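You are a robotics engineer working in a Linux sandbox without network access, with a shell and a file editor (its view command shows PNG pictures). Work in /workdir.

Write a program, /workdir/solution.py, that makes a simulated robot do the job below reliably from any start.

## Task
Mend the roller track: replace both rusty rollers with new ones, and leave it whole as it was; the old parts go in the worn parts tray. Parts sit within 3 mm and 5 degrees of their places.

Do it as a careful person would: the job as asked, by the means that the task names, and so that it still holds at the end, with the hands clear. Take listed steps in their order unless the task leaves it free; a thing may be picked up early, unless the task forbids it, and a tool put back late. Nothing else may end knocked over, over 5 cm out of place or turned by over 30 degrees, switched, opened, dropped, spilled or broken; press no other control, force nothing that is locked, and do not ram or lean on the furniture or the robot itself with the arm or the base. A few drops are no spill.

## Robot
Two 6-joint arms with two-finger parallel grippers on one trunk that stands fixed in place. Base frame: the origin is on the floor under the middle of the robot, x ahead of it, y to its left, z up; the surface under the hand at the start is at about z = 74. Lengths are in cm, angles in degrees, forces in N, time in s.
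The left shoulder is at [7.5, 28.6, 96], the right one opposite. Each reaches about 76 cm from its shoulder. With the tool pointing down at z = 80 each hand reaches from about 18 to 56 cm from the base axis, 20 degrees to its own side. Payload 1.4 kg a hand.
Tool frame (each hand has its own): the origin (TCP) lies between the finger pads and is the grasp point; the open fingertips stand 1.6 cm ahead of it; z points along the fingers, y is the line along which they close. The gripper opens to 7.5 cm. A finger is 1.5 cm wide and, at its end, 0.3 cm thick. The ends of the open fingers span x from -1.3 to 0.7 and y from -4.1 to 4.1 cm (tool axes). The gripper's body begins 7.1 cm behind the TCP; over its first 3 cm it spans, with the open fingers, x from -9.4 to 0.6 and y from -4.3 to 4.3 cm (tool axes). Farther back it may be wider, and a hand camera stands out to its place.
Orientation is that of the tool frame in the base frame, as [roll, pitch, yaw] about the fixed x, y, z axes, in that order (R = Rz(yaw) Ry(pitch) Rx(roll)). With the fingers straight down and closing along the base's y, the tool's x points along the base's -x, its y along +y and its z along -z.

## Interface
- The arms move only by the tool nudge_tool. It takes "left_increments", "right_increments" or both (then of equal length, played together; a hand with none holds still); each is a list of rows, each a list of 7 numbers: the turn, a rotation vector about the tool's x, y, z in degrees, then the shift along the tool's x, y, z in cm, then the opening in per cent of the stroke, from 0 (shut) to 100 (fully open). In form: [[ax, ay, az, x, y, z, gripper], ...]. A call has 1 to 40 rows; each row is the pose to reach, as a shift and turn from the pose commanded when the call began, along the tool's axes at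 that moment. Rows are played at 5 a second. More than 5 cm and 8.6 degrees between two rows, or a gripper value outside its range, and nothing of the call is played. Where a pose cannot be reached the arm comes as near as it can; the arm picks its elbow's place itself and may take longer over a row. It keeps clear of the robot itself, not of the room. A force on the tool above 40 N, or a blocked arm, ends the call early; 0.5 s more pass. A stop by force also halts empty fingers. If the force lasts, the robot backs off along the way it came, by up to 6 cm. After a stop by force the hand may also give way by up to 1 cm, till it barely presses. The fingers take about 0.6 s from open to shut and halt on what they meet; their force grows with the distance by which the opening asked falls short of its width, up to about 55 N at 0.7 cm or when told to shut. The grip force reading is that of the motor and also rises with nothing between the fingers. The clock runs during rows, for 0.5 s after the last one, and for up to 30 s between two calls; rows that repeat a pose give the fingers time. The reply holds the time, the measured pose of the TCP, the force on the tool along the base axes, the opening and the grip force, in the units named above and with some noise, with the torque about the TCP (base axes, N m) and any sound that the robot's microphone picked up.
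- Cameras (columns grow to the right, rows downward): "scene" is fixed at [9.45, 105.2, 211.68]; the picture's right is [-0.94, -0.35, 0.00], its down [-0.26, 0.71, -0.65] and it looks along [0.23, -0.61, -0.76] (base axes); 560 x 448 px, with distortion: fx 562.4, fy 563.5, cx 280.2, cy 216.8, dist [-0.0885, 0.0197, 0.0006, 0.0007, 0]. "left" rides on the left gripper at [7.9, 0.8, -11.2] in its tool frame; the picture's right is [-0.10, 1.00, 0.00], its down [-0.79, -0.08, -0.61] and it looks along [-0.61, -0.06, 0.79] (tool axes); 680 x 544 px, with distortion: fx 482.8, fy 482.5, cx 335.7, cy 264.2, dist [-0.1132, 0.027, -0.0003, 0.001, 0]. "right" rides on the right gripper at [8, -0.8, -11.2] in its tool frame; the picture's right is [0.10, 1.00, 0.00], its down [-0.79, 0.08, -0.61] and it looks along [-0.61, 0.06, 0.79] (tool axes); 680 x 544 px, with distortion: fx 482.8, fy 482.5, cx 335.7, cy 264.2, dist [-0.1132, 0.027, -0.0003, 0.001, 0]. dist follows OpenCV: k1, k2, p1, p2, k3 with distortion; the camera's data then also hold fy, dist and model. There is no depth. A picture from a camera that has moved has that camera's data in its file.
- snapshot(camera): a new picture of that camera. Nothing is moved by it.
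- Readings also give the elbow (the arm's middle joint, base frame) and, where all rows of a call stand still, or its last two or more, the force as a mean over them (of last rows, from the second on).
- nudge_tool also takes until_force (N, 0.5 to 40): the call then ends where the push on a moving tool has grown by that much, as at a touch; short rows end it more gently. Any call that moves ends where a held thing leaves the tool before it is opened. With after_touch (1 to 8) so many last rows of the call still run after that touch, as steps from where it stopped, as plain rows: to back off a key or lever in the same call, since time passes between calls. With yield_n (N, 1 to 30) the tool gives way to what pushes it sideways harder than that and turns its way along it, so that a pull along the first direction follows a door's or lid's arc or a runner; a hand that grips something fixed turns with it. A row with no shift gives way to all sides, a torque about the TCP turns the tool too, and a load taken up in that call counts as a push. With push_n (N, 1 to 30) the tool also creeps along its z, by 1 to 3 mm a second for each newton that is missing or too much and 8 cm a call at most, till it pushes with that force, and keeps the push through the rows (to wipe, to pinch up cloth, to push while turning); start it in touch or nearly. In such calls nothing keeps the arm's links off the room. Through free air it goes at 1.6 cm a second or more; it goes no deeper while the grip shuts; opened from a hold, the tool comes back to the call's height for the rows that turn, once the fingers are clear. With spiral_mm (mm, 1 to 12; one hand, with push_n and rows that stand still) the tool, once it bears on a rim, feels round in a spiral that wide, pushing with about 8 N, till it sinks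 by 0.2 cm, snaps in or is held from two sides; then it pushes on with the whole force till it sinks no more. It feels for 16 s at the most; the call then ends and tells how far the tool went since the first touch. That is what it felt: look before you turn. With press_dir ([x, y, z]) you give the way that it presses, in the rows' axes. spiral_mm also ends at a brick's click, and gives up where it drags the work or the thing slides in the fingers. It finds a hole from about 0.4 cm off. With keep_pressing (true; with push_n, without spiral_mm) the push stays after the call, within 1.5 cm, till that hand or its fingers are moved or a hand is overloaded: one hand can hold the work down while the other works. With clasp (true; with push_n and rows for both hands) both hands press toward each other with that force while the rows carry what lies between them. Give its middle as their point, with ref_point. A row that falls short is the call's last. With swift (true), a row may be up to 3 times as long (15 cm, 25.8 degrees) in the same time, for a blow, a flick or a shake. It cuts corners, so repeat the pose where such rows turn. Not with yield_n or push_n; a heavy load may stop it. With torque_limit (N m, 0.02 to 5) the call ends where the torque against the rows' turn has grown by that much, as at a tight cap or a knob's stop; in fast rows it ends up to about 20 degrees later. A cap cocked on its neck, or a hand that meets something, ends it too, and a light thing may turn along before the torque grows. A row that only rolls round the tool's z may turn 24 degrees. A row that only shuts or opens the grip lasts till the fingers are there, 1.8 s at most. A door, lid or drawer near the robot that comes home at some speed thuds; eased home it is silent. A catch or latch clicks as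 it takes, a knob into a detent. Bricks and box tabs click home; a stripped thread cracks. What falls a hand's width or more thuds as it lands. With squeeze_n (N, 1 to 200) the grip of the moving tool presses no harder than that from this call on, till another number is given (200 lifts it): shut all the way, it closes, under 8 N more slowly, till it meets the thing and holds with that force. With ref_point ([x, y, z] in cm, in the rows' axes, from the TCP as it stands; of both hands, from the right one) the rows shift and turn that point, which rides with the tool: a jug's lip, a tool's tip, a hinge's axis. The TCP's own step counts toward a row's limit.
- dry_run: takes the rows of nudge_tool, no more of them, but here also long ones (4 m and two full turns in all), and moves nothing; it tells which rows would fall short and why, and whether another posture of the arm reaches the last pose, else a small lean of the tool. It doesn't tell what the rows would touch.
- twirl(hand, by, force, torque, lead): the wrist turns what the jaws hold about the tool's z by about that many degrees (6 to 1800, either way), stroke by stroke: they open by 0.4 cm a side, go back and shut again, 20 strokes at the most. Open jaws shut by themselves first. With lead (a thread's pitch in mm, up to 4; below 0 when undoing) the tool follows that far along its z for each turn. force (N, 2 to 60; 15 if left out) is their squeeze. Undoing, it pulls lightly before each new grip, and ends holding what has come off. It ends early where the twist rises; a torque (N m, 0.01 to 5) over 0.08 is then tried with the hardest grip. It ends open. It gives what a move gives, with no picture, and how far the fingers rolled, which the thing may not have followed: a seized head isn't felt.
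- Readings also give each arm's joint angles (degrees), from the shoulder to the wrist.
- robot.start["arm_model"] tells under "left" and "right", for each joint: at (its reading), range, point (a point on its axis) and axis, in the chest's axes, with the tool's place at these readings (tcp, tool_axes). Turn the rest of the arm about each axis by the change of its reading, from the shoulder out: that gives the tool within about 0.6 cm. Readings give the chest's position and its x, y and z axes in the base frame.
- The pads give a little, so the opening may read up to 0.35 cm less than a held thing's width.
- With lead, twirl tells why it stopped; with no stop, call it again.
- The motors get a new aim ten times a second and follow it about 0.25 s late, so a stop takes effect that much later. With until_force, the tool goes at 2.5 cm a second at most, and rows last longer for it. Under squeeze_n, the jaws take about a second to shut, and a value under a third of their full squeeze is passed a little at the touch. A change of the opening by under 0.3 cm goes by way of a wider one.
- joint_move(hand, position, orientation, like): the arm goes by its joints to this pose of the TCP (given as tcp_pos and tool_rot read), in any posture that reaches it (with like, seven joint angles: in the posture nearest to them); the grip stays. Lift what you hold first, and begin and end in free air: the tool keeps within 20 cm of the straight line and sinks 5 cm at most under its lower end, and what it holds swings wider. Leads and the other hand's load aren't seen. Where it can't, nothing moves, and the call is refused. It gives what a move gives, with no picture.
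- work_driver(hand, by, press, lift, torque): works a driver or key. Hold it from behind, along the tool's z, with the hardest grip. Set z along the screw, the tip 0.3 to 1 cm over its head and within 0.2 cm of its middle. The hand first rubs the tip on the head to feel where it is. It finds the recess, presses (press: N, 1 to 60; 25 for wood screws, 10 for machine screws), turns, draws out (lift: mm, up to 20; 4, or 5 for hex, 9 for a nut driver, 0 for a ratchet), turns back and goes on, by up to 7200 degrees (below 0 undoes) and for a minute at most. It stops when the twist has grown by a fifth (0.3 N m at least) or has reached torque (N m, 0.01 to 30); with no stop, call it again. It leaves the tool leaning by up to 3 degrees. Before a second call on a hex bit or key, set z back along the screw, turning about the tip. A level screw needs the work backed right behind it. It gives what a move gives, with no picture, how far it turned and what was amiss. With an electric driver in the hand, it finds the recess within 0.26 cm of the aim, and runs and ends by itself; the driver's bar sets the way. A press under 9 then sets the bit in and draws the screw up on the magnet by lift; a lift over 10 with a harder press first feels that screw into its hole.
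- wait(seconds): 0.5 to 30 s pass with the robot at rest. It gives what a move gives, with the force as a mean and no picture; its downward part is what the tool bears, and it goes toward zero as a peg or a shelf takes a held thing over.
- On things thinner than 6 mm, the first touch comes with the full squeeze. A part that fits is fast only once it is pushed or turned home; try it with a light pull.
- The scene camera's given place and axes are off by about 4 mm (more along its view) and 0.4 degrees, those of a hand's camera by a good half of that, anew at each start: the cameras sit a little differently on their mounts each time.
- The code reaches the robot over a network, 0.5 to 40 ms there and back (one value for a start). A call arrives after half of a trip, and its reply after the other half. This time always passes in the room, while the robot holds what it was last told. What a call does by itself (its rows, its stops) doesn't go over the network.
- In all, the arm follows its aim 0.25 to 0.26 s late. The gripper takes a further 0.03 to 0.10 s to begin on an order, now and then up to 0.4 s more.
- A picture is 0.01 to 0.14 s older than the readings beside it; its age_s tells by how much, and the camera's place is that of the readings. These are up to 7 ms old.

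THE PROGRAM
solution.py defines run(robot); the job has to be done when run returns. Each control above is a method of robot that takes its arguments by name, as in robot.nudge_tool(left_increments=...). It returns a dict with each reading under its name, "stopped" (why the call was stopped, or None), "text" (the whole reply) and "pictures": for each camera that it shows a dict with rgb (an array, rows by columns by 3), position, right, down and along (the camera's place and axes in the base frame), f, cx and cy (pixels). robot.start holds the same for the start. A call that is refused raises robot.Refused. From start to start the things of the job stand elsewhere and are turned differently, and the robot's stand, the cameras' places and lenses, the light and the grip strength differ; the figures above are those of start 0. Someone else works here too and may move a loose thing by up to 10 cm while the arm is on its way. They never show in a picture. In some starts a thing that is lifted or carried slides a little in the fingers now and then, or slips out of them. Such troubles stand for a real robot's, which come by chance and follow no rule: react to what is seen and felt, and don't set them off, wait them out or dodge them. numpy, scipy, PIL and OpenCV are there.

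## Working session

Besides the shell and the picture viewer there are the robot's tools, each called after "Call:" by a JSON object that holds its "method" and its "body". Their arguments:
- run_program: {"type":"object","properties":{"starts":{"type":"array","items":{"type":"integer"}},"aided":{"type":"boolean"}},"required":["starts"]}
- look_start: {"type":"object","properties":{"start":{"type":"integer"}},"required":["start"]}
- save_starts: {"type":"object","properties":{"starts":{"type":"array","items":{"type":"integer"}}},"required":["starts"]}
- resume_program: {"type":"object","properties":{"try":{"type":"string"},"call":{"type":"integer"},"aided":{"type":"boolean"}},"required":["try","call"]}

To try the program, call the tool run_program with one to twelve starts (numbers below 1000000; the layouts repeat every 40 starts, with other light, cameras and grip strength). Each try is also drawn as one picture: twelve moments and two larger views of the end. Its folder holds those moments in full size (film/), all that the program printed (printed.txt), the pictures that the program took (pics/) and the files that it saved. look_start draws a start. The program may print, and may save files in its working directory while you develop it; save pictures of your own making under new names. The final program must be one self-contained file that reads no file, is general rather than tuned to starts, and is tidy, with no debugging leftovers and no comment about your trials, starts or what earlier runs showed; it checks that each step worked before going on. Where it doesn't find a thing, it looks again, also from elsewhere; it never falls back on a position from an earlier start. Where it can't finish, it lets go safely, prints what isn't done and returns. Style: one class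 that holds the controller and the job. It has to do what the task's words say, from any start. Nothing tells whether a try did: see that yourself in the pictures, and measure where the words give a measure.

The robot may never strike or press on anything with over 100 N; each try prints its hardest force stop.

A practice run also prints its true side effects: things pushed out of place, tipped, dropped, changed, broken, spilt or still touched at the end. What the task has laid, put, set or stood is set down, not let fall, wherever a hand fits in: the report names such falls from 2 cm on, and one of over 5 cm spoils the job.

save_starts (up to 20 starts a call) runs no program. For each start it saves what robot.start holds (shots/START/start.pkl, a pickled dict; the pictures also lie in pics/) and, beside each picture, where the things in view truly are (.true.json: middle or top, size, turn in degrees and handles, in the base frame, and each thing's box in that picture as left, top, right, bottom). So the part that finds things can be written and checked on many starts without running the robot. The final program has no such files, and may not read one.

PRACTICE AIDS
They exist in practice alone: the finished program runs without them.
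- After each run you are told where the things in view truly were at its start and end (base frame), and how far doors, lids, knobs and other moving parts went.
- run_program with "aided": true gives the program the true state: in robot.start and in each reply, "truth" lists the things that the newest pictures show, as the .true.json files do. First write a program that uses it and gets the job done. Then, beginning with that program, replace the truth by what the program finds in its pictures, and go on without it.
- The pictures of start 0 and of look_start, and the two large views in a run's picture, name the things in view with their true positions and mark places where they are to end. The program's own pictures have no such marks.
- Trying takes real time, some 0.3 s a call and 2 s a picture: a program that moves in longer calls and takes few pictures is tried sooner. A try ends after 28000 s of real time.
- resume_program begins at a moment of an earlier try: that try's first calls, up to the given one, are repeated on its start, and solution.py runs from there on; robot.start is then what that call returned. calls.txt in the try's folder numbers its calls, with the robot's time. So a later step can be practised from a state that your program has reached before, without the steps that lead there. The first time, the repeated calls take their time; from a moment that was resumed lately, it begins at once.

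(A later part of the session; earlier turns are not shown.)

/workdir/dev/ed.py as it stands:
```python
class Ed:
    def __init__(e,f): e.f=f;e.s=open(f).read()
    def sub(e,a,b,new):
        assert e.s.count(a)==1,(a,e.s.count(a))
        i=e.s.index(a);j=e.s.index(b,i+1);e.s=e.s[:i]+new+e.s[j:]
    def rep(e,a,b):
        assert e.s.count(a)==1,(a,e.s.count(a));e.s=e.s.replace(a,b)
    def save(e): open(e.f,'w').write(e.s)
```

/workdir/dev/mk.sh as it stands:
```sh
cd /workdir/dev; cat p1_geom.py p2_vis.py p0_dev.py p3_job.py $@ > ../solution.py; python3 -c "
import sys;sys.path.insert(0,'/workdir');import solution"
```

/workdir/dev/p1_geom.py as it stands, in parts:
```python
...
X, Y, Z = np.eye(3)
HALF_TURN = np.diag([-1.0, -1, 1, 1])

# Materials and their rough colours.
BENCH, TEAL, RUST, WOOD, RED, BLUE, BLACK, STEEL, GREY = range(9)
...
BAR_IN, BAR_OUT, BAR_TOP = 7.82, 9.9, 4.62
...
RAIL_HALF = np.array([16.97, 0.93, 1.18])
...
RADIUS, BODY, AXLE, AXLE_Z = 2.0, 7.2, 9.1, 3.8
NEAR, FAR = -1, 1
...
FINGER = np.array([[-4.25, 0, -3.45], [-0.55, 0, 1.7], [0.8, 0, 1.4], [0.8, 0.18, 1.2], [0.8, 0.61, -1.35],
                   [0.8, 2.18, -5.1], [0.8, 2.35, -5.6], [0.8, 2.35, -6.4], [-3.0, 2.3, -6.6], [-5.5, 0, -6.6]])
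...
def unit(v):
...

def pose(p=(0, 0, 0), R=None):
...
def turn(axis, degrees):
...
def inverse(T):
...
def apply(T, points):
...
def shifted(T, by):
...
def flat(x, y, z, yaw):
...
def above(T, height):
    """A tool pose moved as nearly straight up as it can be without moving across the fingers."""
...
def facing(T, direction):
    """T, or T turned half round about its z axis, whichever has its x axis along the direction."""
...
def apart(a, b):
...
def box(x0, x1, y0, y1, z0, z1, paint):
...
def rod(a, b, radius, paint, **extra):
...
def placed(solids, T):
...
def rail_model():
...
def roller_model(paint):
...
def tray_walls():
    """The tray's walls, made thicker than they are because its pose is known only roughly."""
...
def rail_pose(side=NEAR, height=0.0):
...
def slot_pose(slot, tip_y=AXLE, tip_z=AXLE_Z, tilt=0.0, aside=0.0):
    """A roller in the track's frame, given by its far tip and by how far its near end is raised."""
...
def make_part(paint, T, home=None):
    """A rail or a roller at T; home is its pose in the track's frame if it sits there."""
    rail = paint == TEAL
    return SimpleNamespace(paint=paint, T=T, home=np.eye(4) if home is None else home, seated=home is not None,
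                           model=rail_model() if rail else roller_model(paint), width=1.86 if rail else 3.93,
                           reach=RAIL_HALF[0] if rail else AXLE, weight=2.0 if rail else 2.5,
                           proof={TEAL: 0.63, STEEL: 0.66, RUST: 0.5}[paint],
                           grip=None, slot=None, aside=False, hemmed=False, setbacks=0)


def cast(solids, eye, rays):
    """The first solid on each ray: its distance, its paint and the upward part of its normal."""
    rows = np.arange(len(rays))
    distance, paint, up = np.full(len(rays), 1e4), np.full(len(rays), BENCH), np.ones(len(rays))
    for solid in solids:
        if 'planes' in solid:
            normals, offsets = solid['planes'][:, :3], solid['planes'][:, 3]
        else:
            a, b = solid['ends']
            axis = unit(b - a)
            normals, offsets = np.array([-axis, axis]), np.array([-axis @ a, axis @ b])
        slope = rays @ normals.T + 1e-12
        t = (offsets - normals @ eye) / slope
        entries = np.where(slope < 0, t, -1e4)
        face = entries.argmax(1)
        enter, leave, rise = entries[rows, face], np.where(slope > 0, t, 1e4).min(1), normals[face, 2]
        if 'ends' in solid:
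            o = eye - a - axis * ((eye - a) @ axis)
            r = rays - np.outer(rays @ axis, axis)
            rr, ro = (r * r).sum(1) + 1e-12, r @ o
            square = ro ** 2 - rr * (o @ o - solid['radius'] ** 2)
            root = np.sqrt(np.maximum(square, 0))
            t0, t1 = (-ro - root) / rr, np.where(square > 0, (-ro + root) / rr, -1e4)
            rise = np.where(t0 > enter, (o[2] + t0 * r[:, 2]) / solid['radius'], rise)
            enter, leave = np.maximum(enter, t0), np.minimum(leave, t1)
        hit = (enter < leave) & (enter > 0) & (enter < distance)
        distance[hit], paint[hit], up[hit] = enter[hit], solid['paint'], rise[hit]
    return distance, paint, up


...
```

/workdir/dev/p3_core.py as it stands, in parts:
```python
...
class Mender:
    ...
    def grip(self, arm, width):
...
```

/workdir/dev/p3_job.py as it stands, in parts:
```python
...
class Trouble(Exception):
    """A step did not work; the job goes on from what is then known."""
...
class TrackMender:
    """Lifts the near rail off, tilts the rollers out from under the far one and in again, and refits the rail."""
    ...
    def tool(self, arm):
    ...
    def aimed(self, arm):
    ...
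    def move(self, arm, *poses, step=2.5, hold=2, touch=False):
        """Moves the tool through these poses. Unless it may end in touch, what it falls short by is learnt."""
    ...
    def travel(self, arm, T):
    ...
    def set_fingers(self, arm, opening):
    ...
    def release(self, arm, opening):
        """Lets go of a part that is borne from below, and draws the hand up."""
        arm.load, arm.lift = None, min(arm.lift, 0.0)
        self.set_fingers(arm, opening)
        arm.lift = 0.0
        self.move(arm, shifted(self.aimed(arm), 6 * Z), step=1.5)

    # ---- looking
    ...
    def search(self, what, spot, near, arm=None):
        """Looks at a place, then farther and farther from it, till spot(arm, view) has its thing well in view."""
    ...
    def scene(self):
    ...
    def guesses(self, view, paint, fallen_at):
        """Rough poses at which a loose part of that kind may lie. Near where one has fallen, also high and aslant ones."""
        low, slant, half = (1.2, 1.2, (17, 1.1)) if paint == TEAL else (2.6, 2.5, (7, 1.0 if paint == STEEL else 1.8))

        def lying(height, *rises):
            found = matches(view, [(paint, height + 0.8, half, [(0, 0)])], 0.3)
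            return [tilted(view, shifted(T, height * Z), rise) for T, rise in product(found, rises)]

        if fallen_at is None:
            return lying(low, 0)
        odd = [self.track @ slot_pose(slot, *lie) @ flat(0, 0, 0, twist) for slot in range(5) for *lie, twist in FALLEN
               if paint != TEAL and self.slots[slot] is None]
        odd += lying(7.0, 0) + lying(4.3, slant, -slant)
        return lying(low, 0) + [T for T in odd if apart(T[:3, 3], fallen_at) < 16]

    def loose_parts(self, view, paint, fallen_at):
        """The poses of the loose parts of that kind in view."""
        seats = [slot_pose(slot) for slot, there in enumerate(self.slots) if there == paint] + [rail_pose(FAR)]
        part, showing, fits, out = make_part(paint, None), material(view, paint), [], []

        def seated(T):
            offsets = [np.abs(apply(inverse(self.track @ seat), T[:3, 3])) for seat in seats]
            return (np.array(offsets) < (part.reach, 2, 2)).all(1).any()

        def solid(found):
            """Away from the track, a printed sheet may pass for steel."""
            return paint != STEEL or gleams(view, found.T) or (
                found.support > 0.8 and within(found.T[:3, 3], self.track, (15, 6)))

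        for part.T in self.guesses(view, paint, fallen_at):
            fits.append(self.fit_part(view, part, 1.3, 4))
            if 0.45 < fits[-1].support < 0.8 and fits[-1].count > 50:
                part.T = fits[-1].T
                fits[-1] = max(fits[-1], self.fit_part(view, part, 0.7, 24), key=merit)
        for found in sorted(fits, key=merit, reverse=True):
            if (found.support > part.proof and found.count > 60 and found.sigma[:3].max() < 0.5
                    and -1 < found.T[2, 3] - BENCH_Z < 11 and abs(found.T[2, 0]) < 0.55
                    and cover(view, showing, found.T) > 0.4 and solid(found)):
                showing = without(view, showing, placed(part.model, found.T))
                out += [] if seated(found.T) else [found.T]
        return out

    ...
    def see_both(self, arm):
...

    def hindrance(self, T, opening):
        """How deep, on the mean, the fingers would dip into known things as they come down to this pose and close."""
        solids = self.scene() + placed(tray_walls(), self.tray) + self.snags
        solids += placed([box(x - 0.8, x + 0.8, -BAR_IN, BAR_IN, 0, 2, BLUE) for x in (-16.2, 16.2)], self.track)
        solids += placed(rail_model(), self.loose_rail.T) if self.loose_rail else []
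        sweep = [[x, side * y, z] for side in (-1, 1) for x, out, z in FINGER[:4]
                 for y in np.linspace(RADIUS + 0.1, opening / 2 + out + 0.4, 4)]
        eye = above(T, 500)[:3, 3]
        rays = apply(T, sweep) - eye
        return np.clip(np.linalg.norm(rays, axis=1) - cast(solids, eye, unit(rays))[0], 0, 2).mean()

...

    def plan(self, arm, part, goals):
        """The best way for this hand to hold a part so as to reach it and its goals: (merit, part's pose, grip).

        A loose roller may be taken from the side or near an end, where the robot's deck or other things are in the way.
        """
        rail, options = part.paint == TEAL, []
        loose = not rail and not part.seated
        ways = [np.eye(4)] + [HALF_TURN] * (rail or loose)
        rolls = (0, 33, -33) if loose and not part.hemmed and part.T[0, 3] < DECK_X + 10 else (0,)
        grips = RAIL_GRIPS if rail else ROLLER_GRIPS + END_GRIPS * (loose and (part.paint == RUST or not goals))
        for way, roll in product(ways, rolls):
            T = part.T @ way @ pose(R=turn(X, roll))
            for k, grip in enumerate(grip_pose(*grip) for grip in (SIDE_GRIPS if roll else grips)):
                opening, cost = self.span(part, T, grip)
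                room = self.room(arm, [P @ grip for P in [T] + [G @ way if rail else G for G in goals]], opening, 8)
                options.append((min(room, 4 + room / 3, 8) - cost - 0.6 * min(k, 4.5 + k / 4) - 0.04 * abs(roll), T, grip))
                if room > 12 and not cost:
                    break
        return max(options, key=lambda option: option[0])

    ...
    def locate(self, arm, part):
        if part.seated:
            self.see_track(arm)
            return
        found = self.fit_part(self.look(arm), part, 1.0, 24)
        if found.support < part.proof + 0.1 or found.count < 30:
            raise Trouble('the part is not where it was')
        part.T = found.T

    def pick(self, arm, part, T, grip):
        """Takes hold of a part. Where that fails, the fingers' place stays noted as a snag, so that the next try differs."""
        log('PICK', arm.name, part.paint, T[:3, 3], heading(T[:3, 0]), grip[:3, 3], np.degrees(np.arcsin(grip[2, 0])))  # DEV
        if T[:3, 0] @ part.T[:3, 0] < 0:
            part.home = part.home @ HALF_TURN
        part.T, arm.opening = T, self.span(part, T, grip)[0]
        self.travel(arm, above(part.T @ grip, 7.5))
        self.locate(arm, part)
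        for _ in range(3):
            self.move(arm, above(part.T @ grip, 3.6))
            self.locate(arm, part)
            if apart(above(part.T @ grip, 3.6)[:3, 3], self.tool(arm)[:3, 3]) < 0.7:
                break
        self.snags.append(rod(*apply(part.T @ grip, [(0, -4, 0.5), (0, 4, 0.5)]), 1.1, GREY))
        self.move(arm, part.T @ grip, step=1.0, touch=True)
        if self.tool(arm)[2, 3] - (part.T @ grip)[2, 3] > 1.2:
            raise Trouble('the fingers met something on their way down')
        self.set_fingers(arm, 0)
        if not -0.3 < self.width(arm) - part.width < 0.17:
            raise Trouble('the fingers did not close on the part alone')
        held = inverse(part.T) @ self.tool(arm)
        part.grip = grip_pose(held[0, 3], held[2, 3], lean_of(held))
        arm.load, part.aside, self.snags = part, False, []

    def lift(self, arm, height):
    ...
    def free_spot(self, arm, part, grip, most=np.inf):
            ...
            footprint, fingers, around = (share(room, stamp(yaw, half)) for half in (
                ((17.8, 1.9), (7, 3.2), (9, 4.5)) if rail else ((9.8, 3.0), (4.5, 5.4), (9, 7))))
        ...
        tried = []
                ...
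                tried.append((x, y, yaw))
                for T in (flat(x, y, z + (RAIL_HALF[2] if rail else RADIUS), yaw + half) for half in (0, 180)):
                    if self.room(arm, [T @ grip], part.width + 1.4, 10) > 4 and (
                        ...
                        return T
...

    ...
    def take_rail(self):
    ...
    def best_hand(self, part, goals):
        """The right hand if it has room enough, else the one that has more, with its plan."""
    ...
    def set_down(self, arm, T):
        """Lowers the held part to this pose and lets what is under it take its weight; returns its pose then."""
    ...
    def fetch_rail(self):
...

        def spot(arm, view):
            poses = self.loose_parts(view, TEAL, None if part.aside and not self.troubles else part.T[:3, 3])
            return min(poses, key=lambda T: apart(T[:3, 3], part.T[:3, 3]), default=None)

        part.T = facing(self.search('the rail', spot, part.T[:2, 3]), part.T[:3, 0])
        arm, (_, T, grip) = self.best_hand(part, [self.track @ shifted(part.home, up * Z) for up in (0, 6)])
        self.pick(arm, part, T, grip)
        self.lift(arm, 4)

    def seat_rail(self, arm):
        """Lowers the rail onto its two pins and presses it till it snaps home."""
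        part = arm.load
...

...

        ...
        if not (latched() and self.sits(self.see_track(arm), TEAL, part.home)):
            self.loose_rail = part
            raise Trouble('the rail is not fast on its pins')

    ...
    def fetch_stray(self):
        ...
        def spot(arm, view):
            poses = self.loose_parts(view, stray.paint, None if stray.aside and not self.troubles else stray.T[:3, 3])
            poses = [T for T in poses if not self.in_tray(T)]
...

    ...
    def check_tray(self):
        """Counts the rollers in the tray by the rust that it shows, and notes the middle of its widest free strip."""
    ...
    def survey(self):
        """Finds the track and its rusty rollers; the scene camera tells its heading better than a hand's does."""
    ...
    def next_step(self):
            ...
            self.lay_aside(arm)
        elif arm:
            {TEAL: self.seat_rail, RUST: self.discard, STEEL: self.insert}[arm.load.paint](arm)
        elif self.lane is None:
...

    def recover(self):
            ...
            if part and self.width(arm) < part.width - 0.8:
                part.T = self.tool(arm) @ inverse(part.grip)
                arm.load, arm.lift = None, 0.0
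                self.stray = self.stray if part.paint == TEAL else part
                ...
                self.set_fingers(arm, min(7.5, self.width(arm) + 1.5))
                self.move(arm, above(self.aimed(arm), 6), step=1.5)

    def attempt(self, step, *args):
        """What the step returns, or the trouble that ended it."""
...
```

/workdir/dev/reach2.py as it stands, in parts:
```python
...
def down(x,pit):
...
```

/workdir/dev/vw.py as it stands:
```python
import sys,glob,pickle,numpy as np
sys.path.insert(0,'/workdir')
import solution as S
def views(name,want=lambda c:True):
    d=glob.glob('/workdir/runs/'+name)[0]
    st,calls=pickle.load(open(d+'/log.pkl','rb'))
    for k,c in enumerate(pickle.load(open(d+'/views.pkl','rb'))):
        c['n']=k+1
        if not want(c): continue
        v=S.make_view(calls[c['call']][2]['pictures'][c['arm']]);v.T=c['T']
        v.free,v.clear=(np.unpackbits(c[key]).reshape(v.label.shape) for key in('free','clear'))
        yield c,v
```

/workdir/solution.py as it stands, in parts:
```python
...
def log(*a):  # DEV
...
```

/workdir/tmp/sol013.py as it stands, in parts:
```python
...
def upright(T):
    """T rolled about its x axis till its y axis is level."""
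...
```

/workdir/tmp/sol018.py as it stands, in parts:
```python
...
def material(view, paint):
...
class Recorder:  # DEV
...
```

```bash
cd /workdir/dev; cp ../solution.py ../tmp/sol019.py; cat > e62.py <<'E'
from ed import Ed
e=Ed('p1_geom.py')
e.rep('''HALF_TURN = np.diag([-1.0, -1, 1, 1])
''','''HALF_TURN = np.diag([-1.0, -1, 1, 1])
QUARTER_ROLL = np.array([[1.0, 0, 0, 0], [0, 0, -1, 0], [0, 1, 0, 0], [0, 0, 0, 1]])
''')
e.rep("model=rail_model() if rail else roller_model(paint), width=1.86 if rail else 3.93,\n","model=rail_model() if rail else roller_model(paint),\n                           width=1.86 if rail else 3.93, top=RAIL_HALF[2] if rail else RADIUS,\n")
e.rep("aside=False, hemmed=False, setbacks=0)\n",'''aside=False, hemmed=False, toppled=False, setbacks=0)


def place_rail(rail, T):
    """Notes a loose rail's pose. Its frame stays upright even where it lies on its side; then its model is turned."""
    rail.toppled = abs(T[2, 2]) < 0.7
    roll = QUARTER_ROLL if rail.toppled else np.eye(4)
    _, half_width, rail.top = np.abs(apply(roll, RAIL_HALF))
    rail.T, rail.model, rail.width = facing(T @ roll.T, rail.T[:3, 0]), placed(rail_model(), roll), 2 * half_width
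''')
e.save()
e=Ed('p3_job.py')
e.rep("        self.move(arm, shifted(self.aimed(arm), 6 * Z), step=1.5)\n","        self.move(arm, above(self.aimed(arm), 6), step=1.5)\n")
e.rep('''        """Rough poses at which a loose part of that kind may lie. Near where one has fallen, also high and aslant ones."""''','''        """Rough poses at which a loose part of that kind may lie; if one has fallen, also high, aslant or on its side."""''')
e.rep('''        return lying(low, 0) + [T for T in odd if apart(T[:3, 3], fallen_at) < 16]
''','''        poses = lying(low, 0) + [T for T in odd if apart(T[:3, 3], fallen_at) < 16]
        return poses + [T @ QUARTER_ROLL for T in poses if paint == TEAL]
''')
e.rep("return (np.array(offsets) < (part.reach, 2, 2)).all(1).any()","return (np.array(offsets) < ((part.reach, 1.4, 1.4) if paint == TEAL else (part.reach, 2, 2))).all(1).any()")
e.sub('''    def hindrance(self''','''    def plan(self''','''    def hindrance(self, part, T, opening):
        """How deep, on the mean, the fingers would dip into known things as they come down to this pose and close."""
        solids = self.scene() + placed(tray_walls(), self.tray) + self.snags
        solids += placed([box(x - 0.8, x + 0.8, -BAR_IN, BAR_IN, 0, 2, BLUE) for x in (-16.2, 16.2)], self.track)
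        if self.loose_rail not in (None, part):
            solids += placed(self.loose_rail.model, self.loose_rail.T)
        sweep = [[x, side * y, z] for side in (-1, 1) for x, out, z in FINGER[:4]
                 for y in np.linspace(part.width / 2 + 0.1, opening / 2 + out + 0.4, 4)]
        eye = above(T, 500)[:3, 3]
        rays = apply(T, sweep) - eye
        return np.clip(np.linalg.norm(rays, axis=1) - cast(solids, eye, unit(rays))[0], 0, 2).mean()

    def span(self, part, T):
        """How wide the fingers open for a part at this tool pose, less where others are near, and what that costs."""
        wide, narrow = part.width + 2.3 - 1.6 * abs(T[2, 1]), part.width + 1.2
        if part.seated or not self.hindrance(part, T, wide):
            return wide, 0
        return narrow, 1 + 30 * self.hindrance(part, T, narrow)

''')
e.rep("if self.loose_rail not in (None, part):","if self.loose_rail and part.paint != TEAL:")
e.rep("opening, cost = self.span(part, T, grip)","opening, cost = self.span(part, T @ grip)")
e.rep("part.T, arm.opening = T, self.span(part, T, grip)[0]","part.T, arm.opening = T, self.span(part, T @ grip)[0]")
e.rep("found.support < part.proof + 0.1 or","found.support < part.proof + 0.04 or")
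e.rep('''    def pick(self, arm, part, T, grip):
''','''    def drag_clear(self, arm, part, grip):
        """Draws a part away from what it lies against, with the shut fingers' tips on its top."""
        T = part.T @ grip
        way = min((T[:3, 1], -T[:3, 1]), key=lambda way: self.hindrance(part, shifted(T, 2 * way), part.width + 3))
        touch = above(T, part.top + 1.5 - grip[2, 3])
        log('DRAG', way)  # DEV
        self.set_fingers(arm, 0)
        self.move(arm, shifted(touch, Z - 0.4 * way), touch=True)
        arm.lift = -3.0
        self.move(arm, shifted(touch, -0.4 * way), step=0.4, touch=True)
        self.move(arm, shifted(touch, 3 * way), step=0.3, touch=True)
        arm.lift = 0.0
        self.move(arm, shifted(self.aimed(arm), 5 * Z), step=1.0)

    def pick(self, arm, part, T, grip):
''')
e.rep('''        self.snags.append(rod(''','''        if self.span(part, part.T @ grip)[1] > 6:
            self.drag_clear(arm, part, grip)
            raise Trouble('the part lay too close to another thing')
        self.snags.append(rod(''')
e.rep('''        part.T = facing(self.search('the rail', spot, part.T[:2, 3]), part.T[:3, 0])
        arm, (_, T, grip) = self.best_hand(part, [self.track @ shifted(part.home, up * Z) for up in (0, 6)])
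        self.pick(arm, part, T, grip)
        self.lift(arm, 4)
''','''        place_rail(part, self.search('the rail', spot, part.T[:2, 3]))
        arm, (_, T, grip) = self.best_hand(part, [shifted(self.rail_goal(part), up * Z) for up in (0, 6)])
        self.pick(arm, part, T, grip)
        self.lift(arm, 4)

    def rail_goal(self, part):
        """The rail's seat; for one that lies on its side, a pose on the rollers from which it tips upright."""
        if part.toppled:
            return self.track @ pose((0, 3, AXLE_Z + RADIUS + 1.5), turn(X, 62) @ part.home[:3, :3])
        return self.track @ part.home

    def tip_upright(self, arm):
        part, goal = arm.load, self.rail_goal(arm.load)
        self.travel(arm, shifted(goal, 6 * Z) @ part.grip)
        self.see_both(arm)
        log('TIP')  # DEV
        part.T, part.setbacks = self.set_down(arm, goal), 0
        self.release(arm, part.width + 2.2)
''')
e.rep('''        elif arm:
            {TEAL''','''        elif arm and arm.load.toppled:
            self.tip_upright(arm)
        elif arm:
            {TEAL''')
e.rep("flat(x, y, z + (RAIL_HALF[2] if rail else RADIUS), yaw + half)","flat(x, y, z + part.top, yaw + half)")
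e.save()
E
python3 e62.py; sh mk.sh; cat > t66.py <<'E'
import sys,pickle,numpy as np,time,re
from vw import views,S
from types import SimpleNamespace as N
S.log=lambda *a:None
of=S.TrackMender.fit_part;F=[]
def fp(self,view,part,doubt,tries):
    f=of(self,view,part,doubt,tries);F.append(f);return f
S.TrackMender.fit_part=fp
for d in sys.argv[1:]:
    st=pickle.load(open('/workdir/runs/'+d+'/log.pkl','rb'))[0];m=S.TrackMender(N(start=st))
    txt=open('/workdir/runs/'+d+'/dev.txt').read();txt=txt[txt.index('DROP'):]
    L=[(int(n),pl,r) for n,pl,r in re.findall(r'search the rail (\d+) [\[(]([^\])]*)[\])] (.*)',txt)]
    fa=np.array(L[0][1].replace(',',' ').split(),float);L={n:r for n,pl,r in L[:4]}
    for c,v in views(d,lambda c:c['n'] in L):
        m.track,m.slots=c['track'],c['slots'];m.loose_rail=True;F.clear();t0=time.time()
        P=m.loose_parts(v,S.TEAL,fa);o=''
        for T in P:
            f=[f for f in F if f.T is T][0];top=abs(T[2,2])<.7
            g=max([g for g in F if S.apart(g.T[:3,3],T[:3,3])<3 and (abs(g.T[2,2])<.7)!=top],key=S.merit,default=None)
            o+=' | %s side %s %.2f %d other %s'%(T[:3,3].round(1),top,f.support,f.count,g and '%.2f %d'%(g.support,g.count))
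        print(d,c['n'],L[c['n']],o,'%.0fs'%(time.time()-t0),flush=True)
E
(python3 t66.py 019_start69 019_start72 019_start68 019_start70 > ../tmp/a.txt &  python3 t66.py 019_start74 019_start75 019_start71 019_start73 > ../tmp/b.txt; wait); cat ../tmp/a.txt ../tmp/b.txt
```

```text
019_start69 9 [ 38.44 -14.    80.4 ]  | [40.3 -5.7 74.3] side True 0.81 126 other 0.74 94 44s
019_start69 11 [ 37.56 -10.21  77.72]  | [ 39.2 -12.   74.9] side True 0.94 217 other 0.80 186 46s
019_start69 13 [ 36.5  -15.35  79.1 ]  | [ 39.1 -12.   75. ] side True 0.91 185 other 0.80 150 25s
019_start69 15 [ 36.91 -18.22  79.37]  | [ 39.3 -12.1  74.8] side True 0.92 191 other 0.69 147 27s
019_start72 39 [ 26.84 -21.89  78.65]  | [ 27.7 -17.8  74.8] side True 0.88 177 other None 32s
019_start72 41 [ 26.41 -21.4   79.56]  | [ 27.  -18.3  75. ] side True 0.87 180 other None 52s
019_start72 43 [ 26.43 -22.07  80.25]  | [ 27.3 -18.6  74.9] side True 0.89 201 other 0.70 158 52s
019_start72 45 [ 25.72 -18.24  78.69]  | [ 27.6 -18.4  75. ] side True 0.93 165 other 0.92 145 41s
019_start68 50 [ 34.35 -13.07  75.28]  | [ 34.3 -13.1  75.3] side False 1.00 231 other 0.83 193 49s
019_start70 12 [ 39.58 -19.88  80.68]  | [ 39.6 -19.9  80.7] side False 0.86 185 other 0.80 143 57s
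019_start70 51 [ 55.47 -40.19  75.17]  | [ 55.5 -40.2  75.2] side False 0.99 227 other 0.83 190 28s
019_start74 47 None  | [ 48.  -17.   80.5] side True 0.73 131 other 0.44 95 36s
019_start74 48 None  | [ 48.3 -15.6  81.5] side True 0.86 127 other 0.32 41 20s
019_start74 49 None  | [ 49.7 -13.7  79.8] side True 0.65 71 other 0.49 58 16s
019_start74 50 None  | [ 47.3 -18.4  80.9] side True 0.77 154 other 0.37 49 30s
019_start75 41 [28.77 -3.18 77.52]  | [28.8 -3.2 77.5] side False 0.94 130 other 0.83 128 14s
019_start75 45 [28.51 -0.64 75.02]  | [28.5 -0.6 75. ] side False 0.90 178 other 0.82 121 | [28.5 -0.7 75.6] side True 0.82 121 other 0.90 178 44s
019_start75 48 [28.55 -1.07 74.99]  | [28.5 -1.1 75. ] side False 0.97 180 other 0.80 115 | [28.2 -1.4 75.9] side False 0.75 139 other 0.80 110 | [29.3  3.1 73.7] side True 0.81 122 other 0.73 152 53s
019_start75 50 [28.69 -3.96 78.59]  | [28.7 -4.  78.6] side False 0.94 145 other 0.84 126 22s
019_start71 50 [35.89 -2.53 75.27]  | [35.9 -2.5 75.3] side False 0.99 187 other 0.88 155 26s
019_start73 13 [39.37 -9.48 75.32]  | [39.4 -9.5 75.3] side False 1.00 232 other 0.84 196 51s
019_start73 47 [ 34.66 -10.55  75.17]  | [ 34.7 -10.6  75.2] side False 1.00 231 other 0.83 193 47s
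```

```bash
cd /workdir/dev; cat > e63.py <<'E'
from ed import Ed
e=Ed('p3_job.py')
e.sub('''    def loose_parts(self''','''        def solid(found)''','''    def loose_parts(self, view, paint, fallen_at):
        """The poses of the loose parts of that kind in view."""
        seats = [slot_pose(slot) for slot, there in enumerate(self.slots) if there == paint] + [rail_pose(FAR)]
        seats = [self.track @ seat for seat in seats]
        part, showing, fits, out = make_part(paint, None), material(view, paint), [], []

        def known(T):
            offsets = np.abs([apply(inverse(other), T[:3, 3]) for other in seats + out])
            return (offsets < ((part.reach, 1.4, 1.4) if paint == TEAL else (part.reach, 2, 2))).all(1).any()

''')
e.rep("out += [] if seated(found.T) else [found.T]","out += [] if known(found.T) else [found.T]")
e.rep('''            poses = self.loose_parts(view, TEAL, None if part.aside and not self.troubles else part.T[:3, 3])
            return min(poses, key=lambda T: apart(T[:3, 3], part.T[:3, 3]), default=None)
''','''            poses = self.loose_parts(view, TEAL, None if part.aside and not self.troubles else part.T[:3, 3])
            return poses[0] if poses else None
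''')
e.rep('''        """The poses of the loose parts of that kind in view."""''','''        """The poses of the loose parts of that kind in view, the best seen first."""''')
e.save()
E
python3 e63.py; sh mk.sh; echo "T2 T2M T2L T1M" > fault.txt; grep -n "kinds = open" p0_dev.py | cut -c1-80; head -c 600 ../runs/019_start72/calls.txt; grep -n 'DROP' ../runs/019_start7[245]/dev.txt
```

```text
21:        kinds = open('/workdir/dev/fault.txt').read().split(); rng = np.rando
1 4.8 s nudge_tool
2 7.4 s nudge_tool
3 7.4 s snapshot
4 10.3 s nudge_tool
5 10.4 s snapshot
6 11.8 s snapshot
7 16.2 s nudge_tool
8 21.4 s nudge_tool
9 21.4 s snapshot
10 28.1 s nudge_tool
11 30.2 s nudge_tool
12 30.2 s snapshot
13 32.7 s nudge_tool
14 32.7 s snapshot
15 32.9 s snapshot
16 38.4 s nudge_tool
17 38.4 s snapshot
18 41.2 s nudge_tool
19 41.2 s snapshot
20 44.8 s nudge_tool
21 44.8 s snapshot
22 48.4 s nudge_tool
23 48.4 s snapshot
24 50.0 s nudge_tool
25 50.0 s snapshot
26 51.9 s nudge_tool
27 53.2 s nudge_tool
28 55.4 s nudge_tool
29 57.7 s nudge_tool
30 57.8 s snapshot
31 58.8 ../runs/019_start72/dev.txt:209:DROP [  6.86 -14.34   6.14]
../runs/019_start74/dev.txt:339:DROP [-0.68  4.84 14.95]
../runs/019_start75/dev.txt:212:DROP [ 3.09 -8.04 10.27]
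```

```bash
cd /workdir/dev; cat > x_tip.py <<'E'


def run(robot):
    robot = Recorder(robot)
    try:
        m = TrackMender(robot); m.survey(); m.check_tray(); m.take_rail()
        arm = next(a for a in m.arms if a.load); arm.load.toppled = True
        m.tip_upright(arm); m.troubles = 1
        for _ in range(9):
            arm = next((a for a in m.arms if a.load), None)
            lost = [h for h in ([arm] if arm else m.arms) if not h.levelled]
            if lost: m.attempt(m.find_track, lost[0])
            elif arm: m.attempt(m.tip_upright if arm.load.toppled else m.seat_rail, arm)
            elif m.loose_rail: m.attempt(m.fetch_rail); print('toppled', m.loose_rail.toppled, m.loose_rail.T[:3, 3])
        print('END', m.reading['t'], m.loose_rail is None)
    finally:
        robot.save()
E
sh mk.sh x_tip.py
```

```text
(no output)
```

Call:
{"method": "run_program", "body": {"starts": [0,8,27]}}

```text
start 0: the program ran to its end; ended at 324 s after 126 calls; force stops 0; side effects: none; picture: runs/020_start0/film.png
truly, at the start (base frame, cm): track frame middle [49.2, -9.3, 77.0], turned -91.0 degrees; track roller middle [49.5, 3.9, 77.8], turned -91.0 degrees; track roller middle [40.3, 25.2, 76.8], turned -14.0 degrees; track roller middle [49.2, -9.3, 77.8], turned -91.0 degrees; track roller middle [46.7, 23.6, 76.8], turned -14.0 degrees; track roller middle [48.9, -22.5, 77.8], turned -91.0 degrees; guide rail middle [40.3, -9.1, 79.8], turned -91.0 degrees; guide rail middle [58.0, -9.6, 79.8], turned -91.0 degrees; rusty roller middle [49.4, -2.7, 77.8], turned -91.0 degrees; rusty roller middle [49.0, -15.9, 77.8], turned -91.0 degrees; worn parts tray top [45.9, -44.0, 74.4], turned -99.0 degrees; roller rest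 middle [49.9, 22.7, 75.6], turned -14.0 degrees; worn parts tray middle [45.9, -44.0, 76.0], turned -99.0 degrees
truly, at the end (base frame, cm): track frame middle [49.2, -9.3, 77.0], turned -91.0 degrees; track roller middle [49.5, 3.8, 77.8], turned -91.0 degrees; track roller middle [40.3, 25.2, 76.8], turned -14.0 degrees; track roller middle [49.2, -9.4, 77.8], turned -91.0 degrees; track roller middle [46.7, 23.6, 76.8], turned -14.0 degrees; track roller middle [48.9, -22.6, 77.8], turned -91.0 degrees; guide rail middle [40.3, -9.2, 79.8], turned -91.0 degrees; guide rail middle [58.0, -9.6, 79.8], turned -91.0 degrees; rusty roller middle [49.4, -2.8, 77.8], turned -91.0 degrees; rusty roller middle [49.0, -16.0, 77.8], turned -91.0 degrees; worn parts tray middle [45.9, -44.0, 76.0], turned -99.0 degrees; roller rest middle [49.9, 22.7, 75.6], turned -14.0 degrees; leaflet middle [80.2, -0.8, 87.3], turned -96.0 degrees
toppled True [50.82 -7.04 80.68]
toppled False [51.1  -8.5  80.92]
Trouble: the rail is not fast on its pins
toppled False [40.57 -7.69 80.3 ]
Trouble: the rail is not fast on its pins
toppled False [40.58 -7.87 80.42]
Trouble: the rail is not fast on its pins
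END 323.6 False

start 8: the program ran to its end; ended at 297 s after 112 calls; force stops 0; side effects: none; picture: runs/020_start8/film.png
truly, at the start (base frame, cm): track frame middle [41.0, -3.3, 77.0], turned -102.0 degrees; track roller middle [43.9, 9.6, 77.8], turned -102.0 degrees; track roller middle [28.8, 30.0, 76.8], turned 29.0 degrees; track roller middle [41.0, -3.3, 77.8], turned -102.0 degrees; track roller middle [34.5, 33.2, 76.8], turned 29.0 degrees; track roller middle [38.2, -16.1, 77.8], turned -102.0 degrees; guide rail middle [32.4, -1.3, 79.8], turned -102.0 degrees; guide rail middle [49.7, -5.2, 79.8], turned -102.0 degrees; rusty roller middle [42.4, 3.2, 77.8], turned -102.0 degrees; rusty roller middle [39.6, -9.7, 77.8], turned -102.0 degrees; worn parts tray top [37.3, -39.0, 74.4], turned -83.0 degrees; worn parts tray middle [37.3, -39.0, 76.0], turned -83.0 degrees; roller rest middle [37.5, 34.9, 75.6], turned 29.0 degrees
truly, at the end (base frame, cm): track frame middle [41.0, -3.3, 77.0], turned -102.0 degrees; track roller middle [43.8, 9.6, 77.8], turned -102.0 degrees; track roller middle [28.8, 30.0, 76.8], turned 29.0 degrees; track roller middle [41.0, -3.3, 77.8], turned -102.0 degrees; track roller middle [34.5, 33.2, 76.8], turned 29.0 degrees; track roller middle [38.2, -16.2, 77.8], turned -102.0 degrees; guide rail middle [32.3, -1.4, 79.8], turned -103.0 degrees; guide rail middle [49.7, -5.2, 79.8], turned -102.0 degrees; rusty roller middle [42.4, 3.1, 77.8], turned -102.0 degrees; rusty roller middle [39.6, -9.7, 77.8], turned -102.0 degrees; worn parts tray top [37.3, -39.0, 74.4], turned -83.0 degrees; roller rest middle [37.5, 34.9, 75.6], turned 29.0 degrees; worn parts tray middle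 [37.3, -39.0, 76.0], turned -83.0 degrees; leaflet middle [69.9, -6.7, 87.3], turned -81.0 degrees
toppled True [43.5  -3.43 81.06]
toppled False [43.67 -5.56 81.37]
Trouble: the rail is not fast on its pins
toppled False [32.49 -2.16 80.06]
Trouble: the rail is not fast on its pins
toppled False [32.48 -2.24 80.16]
Trouble: the rail is not fast on its pins
END 297.1 False

start 27: the program ran to its end; ended at 319 s after 120 calls; force stops 0; side effects: none; picture: runs/020_start27/film.png
truly, at the start (base frame, cm): track frame middle [46.0, -13.0, 77.0], turned -54.0 degrees; track roller middle [38.2, -2.3, 77.8], turned -54.0 degrees; track roller middle [33.5, 20.1, 76.8], turned -2.0 degrees; track roller middle [46.0, -13.0, 77.8], turned -54.0 degrees; track roller middle [40.1, 19.8, 76.8], turned -2.0 degrees; track roller middle [53.7, -23.7, 77.8], turned -54.0 degrees; guide rail middle [38.8, -18.2, 79.8], turned -54.0 degrees; guide rail middle [53.1, -7.9, 79.8], turned -54.0 degrees; rusty roller middle [42.1, -7.7, 77.8], turned -54.0 degrees; rusty roller middle [49.8, -18.4, 77.8], turned -54.0 degrees; worn parts tray top [48.1, -44.8, 74.4], turned -85.0 degrees; roller rest middle [43.5, 19.7, 75.6], turned -2.0 degrees; worn parts tray middle [48.1, -44.8, 76.0], turned -85.0 degrees
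truly, at the end (base frame, cm): track frame middle [46.0, -13.0, 77.0], turned -54.0 degrees; track roller middle [38.3, -2.4, 77.8], turned -54.0 degrees; track roller middle [33.5, 20.1, 76.8], turned -2.0 degrees; track roller middle [46.0, -13.1, 77.8], turned -54.0 degrees; track roller middle [40.1, 19.8, 76.8], turned -2.0 degrees; track roller middle [53.7, -23.8, 77.8], turned -54.0 degrees; guide rail middle [38.7, -18.2, 79.8], turned -54.0 degrees; guide rail middle [53.1, -7.9, 79.8], turned -54.0 degrees; rusty roller middle [42.1, -7.7, 77.8], turned -54.0 degrees; rusty roller middle [49.9, -18.4, 77.8], turned -54.0 degrees; worn parts tray top [48.1, -44.8, 74.4], turned -85.0 degrees; worn parts tray middle [48.1, -44.8, 76.0], turned -85.0 degrees; roller rest middle [43.5, 19.7, 75.6], turned -2.0 degrees; leaflet middle [79.4, -17.0, 87.3], turned -97.0 degrees
toppled True [ 47.61 -12.85  80.96]
toppled False [ 46.67 -10.9   81.27]
Trouble: the rail is not fast on its pins
toppled False [ 38.31 -18.48  79.97]
Trouble: the rail is not fast on its pins
toppled False [ 38.23 -18.43  80.04]
Trouble: the rail is not fast on its pins
END 319.1 False
```

```bash
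cd /workdir/dev; cat > t67.py <<'E'
from vw import views,S
import numpy as np,cv2,sys,re
rows=[]
for name in ('020_start0','020_start8','020_start27'):
  txt=open('../runs/'+name+'/dev.txt').read()
  L=[(c,v) for c,v in views(name,lambda c:'pick' in c['by'])]
  print(name,[(c['n'],c['by'][:9]) for c,v in L])
  ims=[]
  for c,v in (L[0],L[1],L[4],L[5],L[6],L[7]):
    ims.append(cv2.resize(v.rgb[130:330,250:430].astype(np.uint8)[:,:,::-1],None,fx=1.35,fy=1.35,interpolation=cv2.INTER_CUBIC))
  rows.append(np.hstack(ims))
cv2.imwrite('/workdir/tmp/m.png',np.vstack(rows))
E
python3 t67.py; grep -v '^  move\|^  track\|^  part' ../runs/020_start0/dev.txt | cut -c1-130 | sed -n 9,50p
```

```text
020_start0 [(9, 'look<loca'), (10, 'look<loca'), (11, 'look<loca'), (14, 'look<loca'), (15, 'look<loca'), (20, 'look<loca'), (21, 'look<loca'), (28, 'look<loca'), (29, 'look<loca')]
020_start8 [(9, 'look<loca'), (10, 'look<loca'), (13, 'look<loca'), (14, 'look<loca'), (19, 'look<loca'), (20, 'look<loca'), (25, 'look<loca'), (26, 'look<loca')]
020_start27 [(10, 'look<loca'), (11, 'look<loca'), (14, 'look<loca'), (15, 'look<loca'), (22, 'look<loca'), (23, 'look<loca'), (28, 'look<loca'), (29, 'look<loca')]
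  spot 12.104564712572824 [ 31.5  -21.    75.18] -101.73835320886525 [ 13.77 -17.2 ]
PICK right 1 [40.28 -7.49 79.8 ] -91.73835320886525 [3.7 0.  0.9] -20.0
HEARD pop 29.8
  load 6 [3.69 0.   0.98] -19.7 sup 0.96 64 [0.07 0.02 0.06 0.92 0.23 0.08]
TIP
search the track 7 [49.11 -7.76] [49.11 -7.76 74.  ]
search the rail 8 [52.33 -7.72] [51.2  -5.7  79.88]
PICK right 1 [51.2  -5.7  79.88] -92.20395534004254 [3.7 0.  0.9] -20.0
  load 12 [3.69 0.02 1.  ] -19.9 sup 0.78 42 [0.6  0.03 0.13 0.98 0.89 0.22]
TIP
search the rail 13 [52.48 -7.94] [51.22 -8.63 80.67]
PICK right 1 [51.22 -8.63 80.67] -90.66471538247724 [3.7 0.  0.9] -20.0
  load 16 [3.96 0.01 0.94] -20.2 sup 0.81 54 [0.08 0.02 0.07 0.92 0.26 0.08]
  load 17 [3.98 0.01 0.96] -20.1 sup 0.82 55 [0.08 0.02 0.06 0.92 0.25 0.08]
  holes [-0.23 -0.09  3.33 -0.23  0.02  3.12]
  holes [ 0.14 -0.04  0.11  0.14 -0.03  0.18]
  holes [ 0.15 -0.06 -0.2   0.15 -0.06 -0.1 ]
  holes [ 0.22 -0.04 -0.34  0.22 -0.07 -0.17]
  holes [ 0.31 -0.18 -0.49  0.31 -0.23 -0.23]
  holes [ 0.32 -0.29 -0.58  0.31 -0.32 -0.29]
  sits [ 0.11 -0.07 -0.01  0.11 -0.06  0.02]
TROUBLE the rail is not fast on its pins
search the rail 19 [40.28 -7.49] [41.08 -7.15 80.18]
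PICK right 1 [41.08 -7.15 80.18] -91.58264387625454 [3.7 0.  0.9] -20.0
  load 22 [4.08 0.01 1.05] -20.1 sup 0.84 57 [0.08 0.02 0.06 0.92 0.25 0.08]
  load 23 [4.06 0.01 1.03] -20.1 sup 0.76 52 [0.08 0.02 0.07 0.92 0.26 0.08]
  holes [-0.37  0.02  3.29 -0.37  0.12  3.19]
  holes [-0.15  0.08  1.28 -0.15  0.19  1.24]
  load 24 [ 4.01 -0.    0.98] -20.6 sup 0.81 56 [0.08 0.02 0.06 0.92 0.25 0.08]
  load 25 [4.05 0.01 1.01] -20.5 sup 0.74 51 [0.08 0.02 0.06 0.92 0.26 0.08]
  holes [-0.28  0.11  3.5  -0.29  0.18  3.22]
  holes [ 0.14 -0.1   0.02  0.14 -0.06  0.07]
  holes [ 0.2  -0.12 -0.21  0.2  -0.1  -0.08]
  holes [ 0.26 -0.2  -0.34  0.26 -0.15 -0.14]
  holes [ 0.3  -0.27 -0.45  0.3  -0.24 -0.21]
  holes [ 0.36 -0.4  -0.56  0.36 -0.34 -0.26]
  sits [ 0.07 -0.12 -0.    0.07 -0.08 -0.03]
TROUBLE the rail is not fast on its pins
search the rail 27 [40.28 -7.49] [41.06 -7.1  80.13]
PICK right 1 [41.06 -7.1  80.13] -91.4626682521984 [3.7 0.  0.9] -20.0
  load 30 [4.26 0.01 1.08] -20.0 sup 0.83 57 [0.08 0.02 0.06 0.92 0.25 0.08]
  load 31 [4.25 0.01 1.07] -20.1 sup 0.80 55 [0.08 0.02 0.06 0.92 0.25 0.08]
```

View /workdir/tmp/m.png

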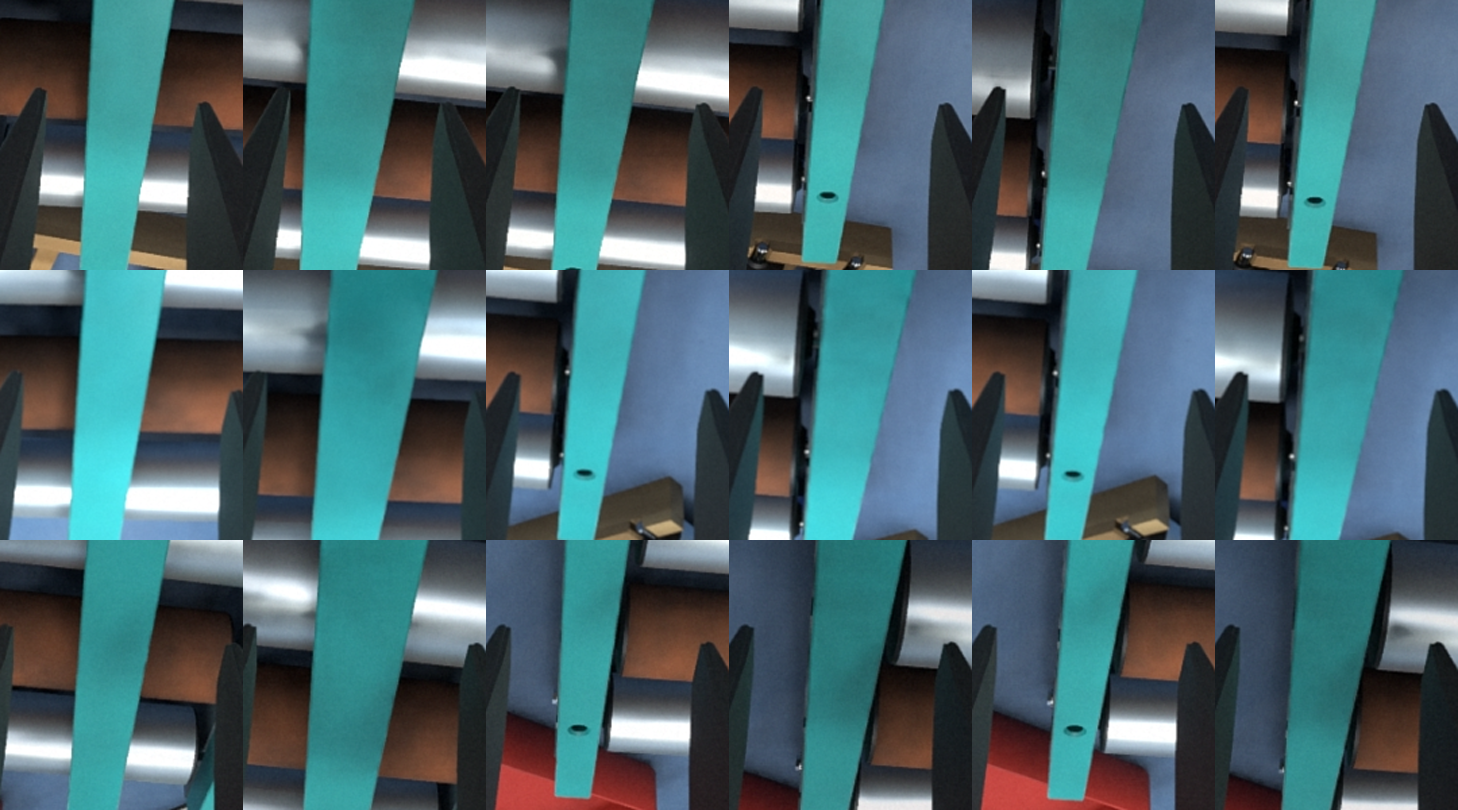

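```bash
cd /workdir/dev; cat > e64.py <<'E'
from ed import Ed
e=Ed('p1_geom.py')
e.rep("grip=None, slot=None, aside=False, hemmed=False, toppled=False, setbacks=0)","grip=None, slot=None, setbacks=0, aside=False, hemmed=False, fallen=False, upright=True)")
e.sub('''def place_rail(rail, T):''','''def cast(''','''def place_rail(rail, T):
    """Notes a loose rail's pose. Its frame's z stays up even where it lies on its side; then its model is turned."""
    roll = np.eye(4)
    if abs(T[2, 2]) < 0.7:
        roll, rail.upright, rail.fallen = QUARTER_ROLL, False, True
    _, half_width, rail.top = np.abs(apply(roll, RAIL_HALF))
    rail.T, rail.model, rail.width = facing(T @ roll.T, rail.T[:3, 0]), placed(rail_model(), roll), 2 * half_width


''')
e.save()
e=Ed('p3_job.py')
e.rep('''        """The rail's seat; for one that lies on its side, a pose on the rollers from which it tips upright."""
        if part.toppled:
            return self.track @ pose((0, 3, AXLE_Z + RADIUS + 1.5), turn(X, 62) @ part.home[:3, :3])
        return self.track @ part.home

    def tip_upright(self, arm):
''','''        """The rail's seat; for one that is not the right way up, a pose on the rollers from which it tips over."""
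        if part.upright:
            return self.track @ part.home
        return self.track @ pose((0, 3, AXLE_Z + RADIUS + 1.5), turn(X, 62) @ part.home[:3, :3])

    def tip_over(self, arm):
        """Gives the rail a quarter turn about its length."""
''')
e.rep("part.T, part.setbacks = self.set_down(arm, goal), 0","part.T, part.setbacks, part.upright = self.set_down(arm, goal), 0, True")
e.rep('''        elif arm and arm.load.toppled:
            self.tip_upright(arm)
''','''        elif arm and not arm.load.upright:
            self.tip_over(arm)
''')
e.rep('''            self.loose_rail = part
            raise Trouble('the rail is not fast on its pins')''','''            self.loose_rail, part.upright = part, 'snap' in self.heard or not part.fallen
            raise Trouble('the rail is not fast on its pins')''')
e.rep('''        """Lowers the rail onto its two pins and presses it till it snaps home."""''','''        """Lowers the rail onto its two pins and presses it till it snaps home, which it does not do upside down."""''')
e.rep("                part.T = self.tool(arm) @ inverse(part.grip)\n                arm.load","                part.T, part.fallen = self.tool(arm) @ inverse(part.grip), True\n                arm.load")
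e.save()
E
python3 e64.py; sh mk.sh; grep -n 'toppled' p?_job.py p1_geom.py; echo "T2 T2M T2L T1M" > fault.txt
```

```text
(no output)
```

```bash
cd /workdir/dev; cat > e65.py <<'E'
from ed import Ed
e=Ed('p1_geom.py')
e.rep("grip=None, slot=None, setbacks=0, aside=False, hemmed=False, fallen=False, upright=True)","grip=None, slot=None, setbacks=0,\n                           aside=False, hemmed=False, fallen=False, on_side=False, upended=False)")
e.rep('''    roll = np.eye(4)
    if abs(T[2, 2]) < 0.7:
        roll, rail.upright, rail.fallen = QUARTER_ROLL, False, True
''','''    rail.on_side = abs(T[2, 2]) < 0.7
    roll = QUARTER_ROLL if rail.on_side else np.eye(4)
''')
e.save()
e=Ed('p3_job.py')
e.rep('''        if part.upright:
            return self.track @ part.home
        return self.track @ pose((0, 3, AXLE_Z + RADIUS + 1.5), turn(X, 62) @ part.home[:3, :3])
''','''        if part.on_side or part.upended:
            return self.track @ pose((0, 3, AXLE_Z + RADIUS + 1.5), turn(X, 62) @ part.home[:3, :3])
        return self.track @ part.home
''')
e.rep("part.T, part.setbacks, part.upright = self.set_down(arm, goal), 0, True","part.T, part.setbacks, part.fallen, part.upended = self.set_down(arm, goal), 0, True, False")
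e.rep("elif arm and not arm.load.upright:","elif arm and (arm.load.on_side or arm.load.upended):")
e.rep("self.loose_rail, part.upright = part, 'snap' in self.heard or not part.fallen","self.loose_rail, part.upended = part, part.fallen and 'snap' not in self.heard")
e.rep("self.loose_parts(view, TEAL, None if part.aside and not self.troubles else part.T[:3, 3])","self.loose_parts(view, TEAL, part.T[:3, 3] if self.troubles else None)")
e.rep("self.loose_parts(view, stray.paint, None if stray.aside and not self.troubles else stray.T[:3, 3])","self.loose_parts(view, stray.paint, None if stray.aside and not self.troubles else stray.T[:3, 3])")
e.save()
E
python3 e65.py; sh mk.sh; cat sm.py
```

```text
# compact summary of runs
import sys,glob,re
for d in sorted(sum([glob.glob('/workdir/runs/'+a+('' if 'start' in a else '*')) for a in sys.argv[1:]],[]),key=lambda d:(d.split('_')[0],int(d.split('start')[1]))):
    out=[]
    for l in open(d+'/dev.txt'):
        v=[float(x) for x in re.findall(r'-?\d+\.?\d*(?:e-?\d+)?',l)]
        if l.startswith('PICK'): out.append(' '+l.split()[1][0]+{1:'T',2:'R',7:'S'}[int(v[0])]+'%d'%-round(v[-1]))
        elif l.startswith('  tips'): out.append('' if v[1]<7.2 else 'x(%.1f)'%v[2] if v[1]<8.3 else '+' if v[5]>6 else '=')
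        elif l.startswith('  holes'): out.append('' if max(v[2],v[5])>2.3 else 'x' if max(v[2],v[5])>1 else '.')
        elif l.startswith('HEARD'): out.append('['+l[6:].rsplit(' ',1)[0]+']')
        elif l.startswith('TROUBLE'): out.append(' !'+l[8:48].strip()+'! ')
        elif l.startswith('STOPPED') and 'injected' not in l: out.append(' '+l.strip()[:150])
        elif l.startswith('FAULT'): out.append('<'+l.split()[1]+'>')
        elif l.startswith('DROP'): out.append(' DROP%s'%[round(a,1) for a in v])
        elif l.startswith('search') and 'None' in l: out.append('?')
        elif l.startswith('LAY'): out.append('(lay %.0f,%.0f)'%tuple(v[:2]))
    print(d.split('/')[-1],''.join(out)[:700])
```

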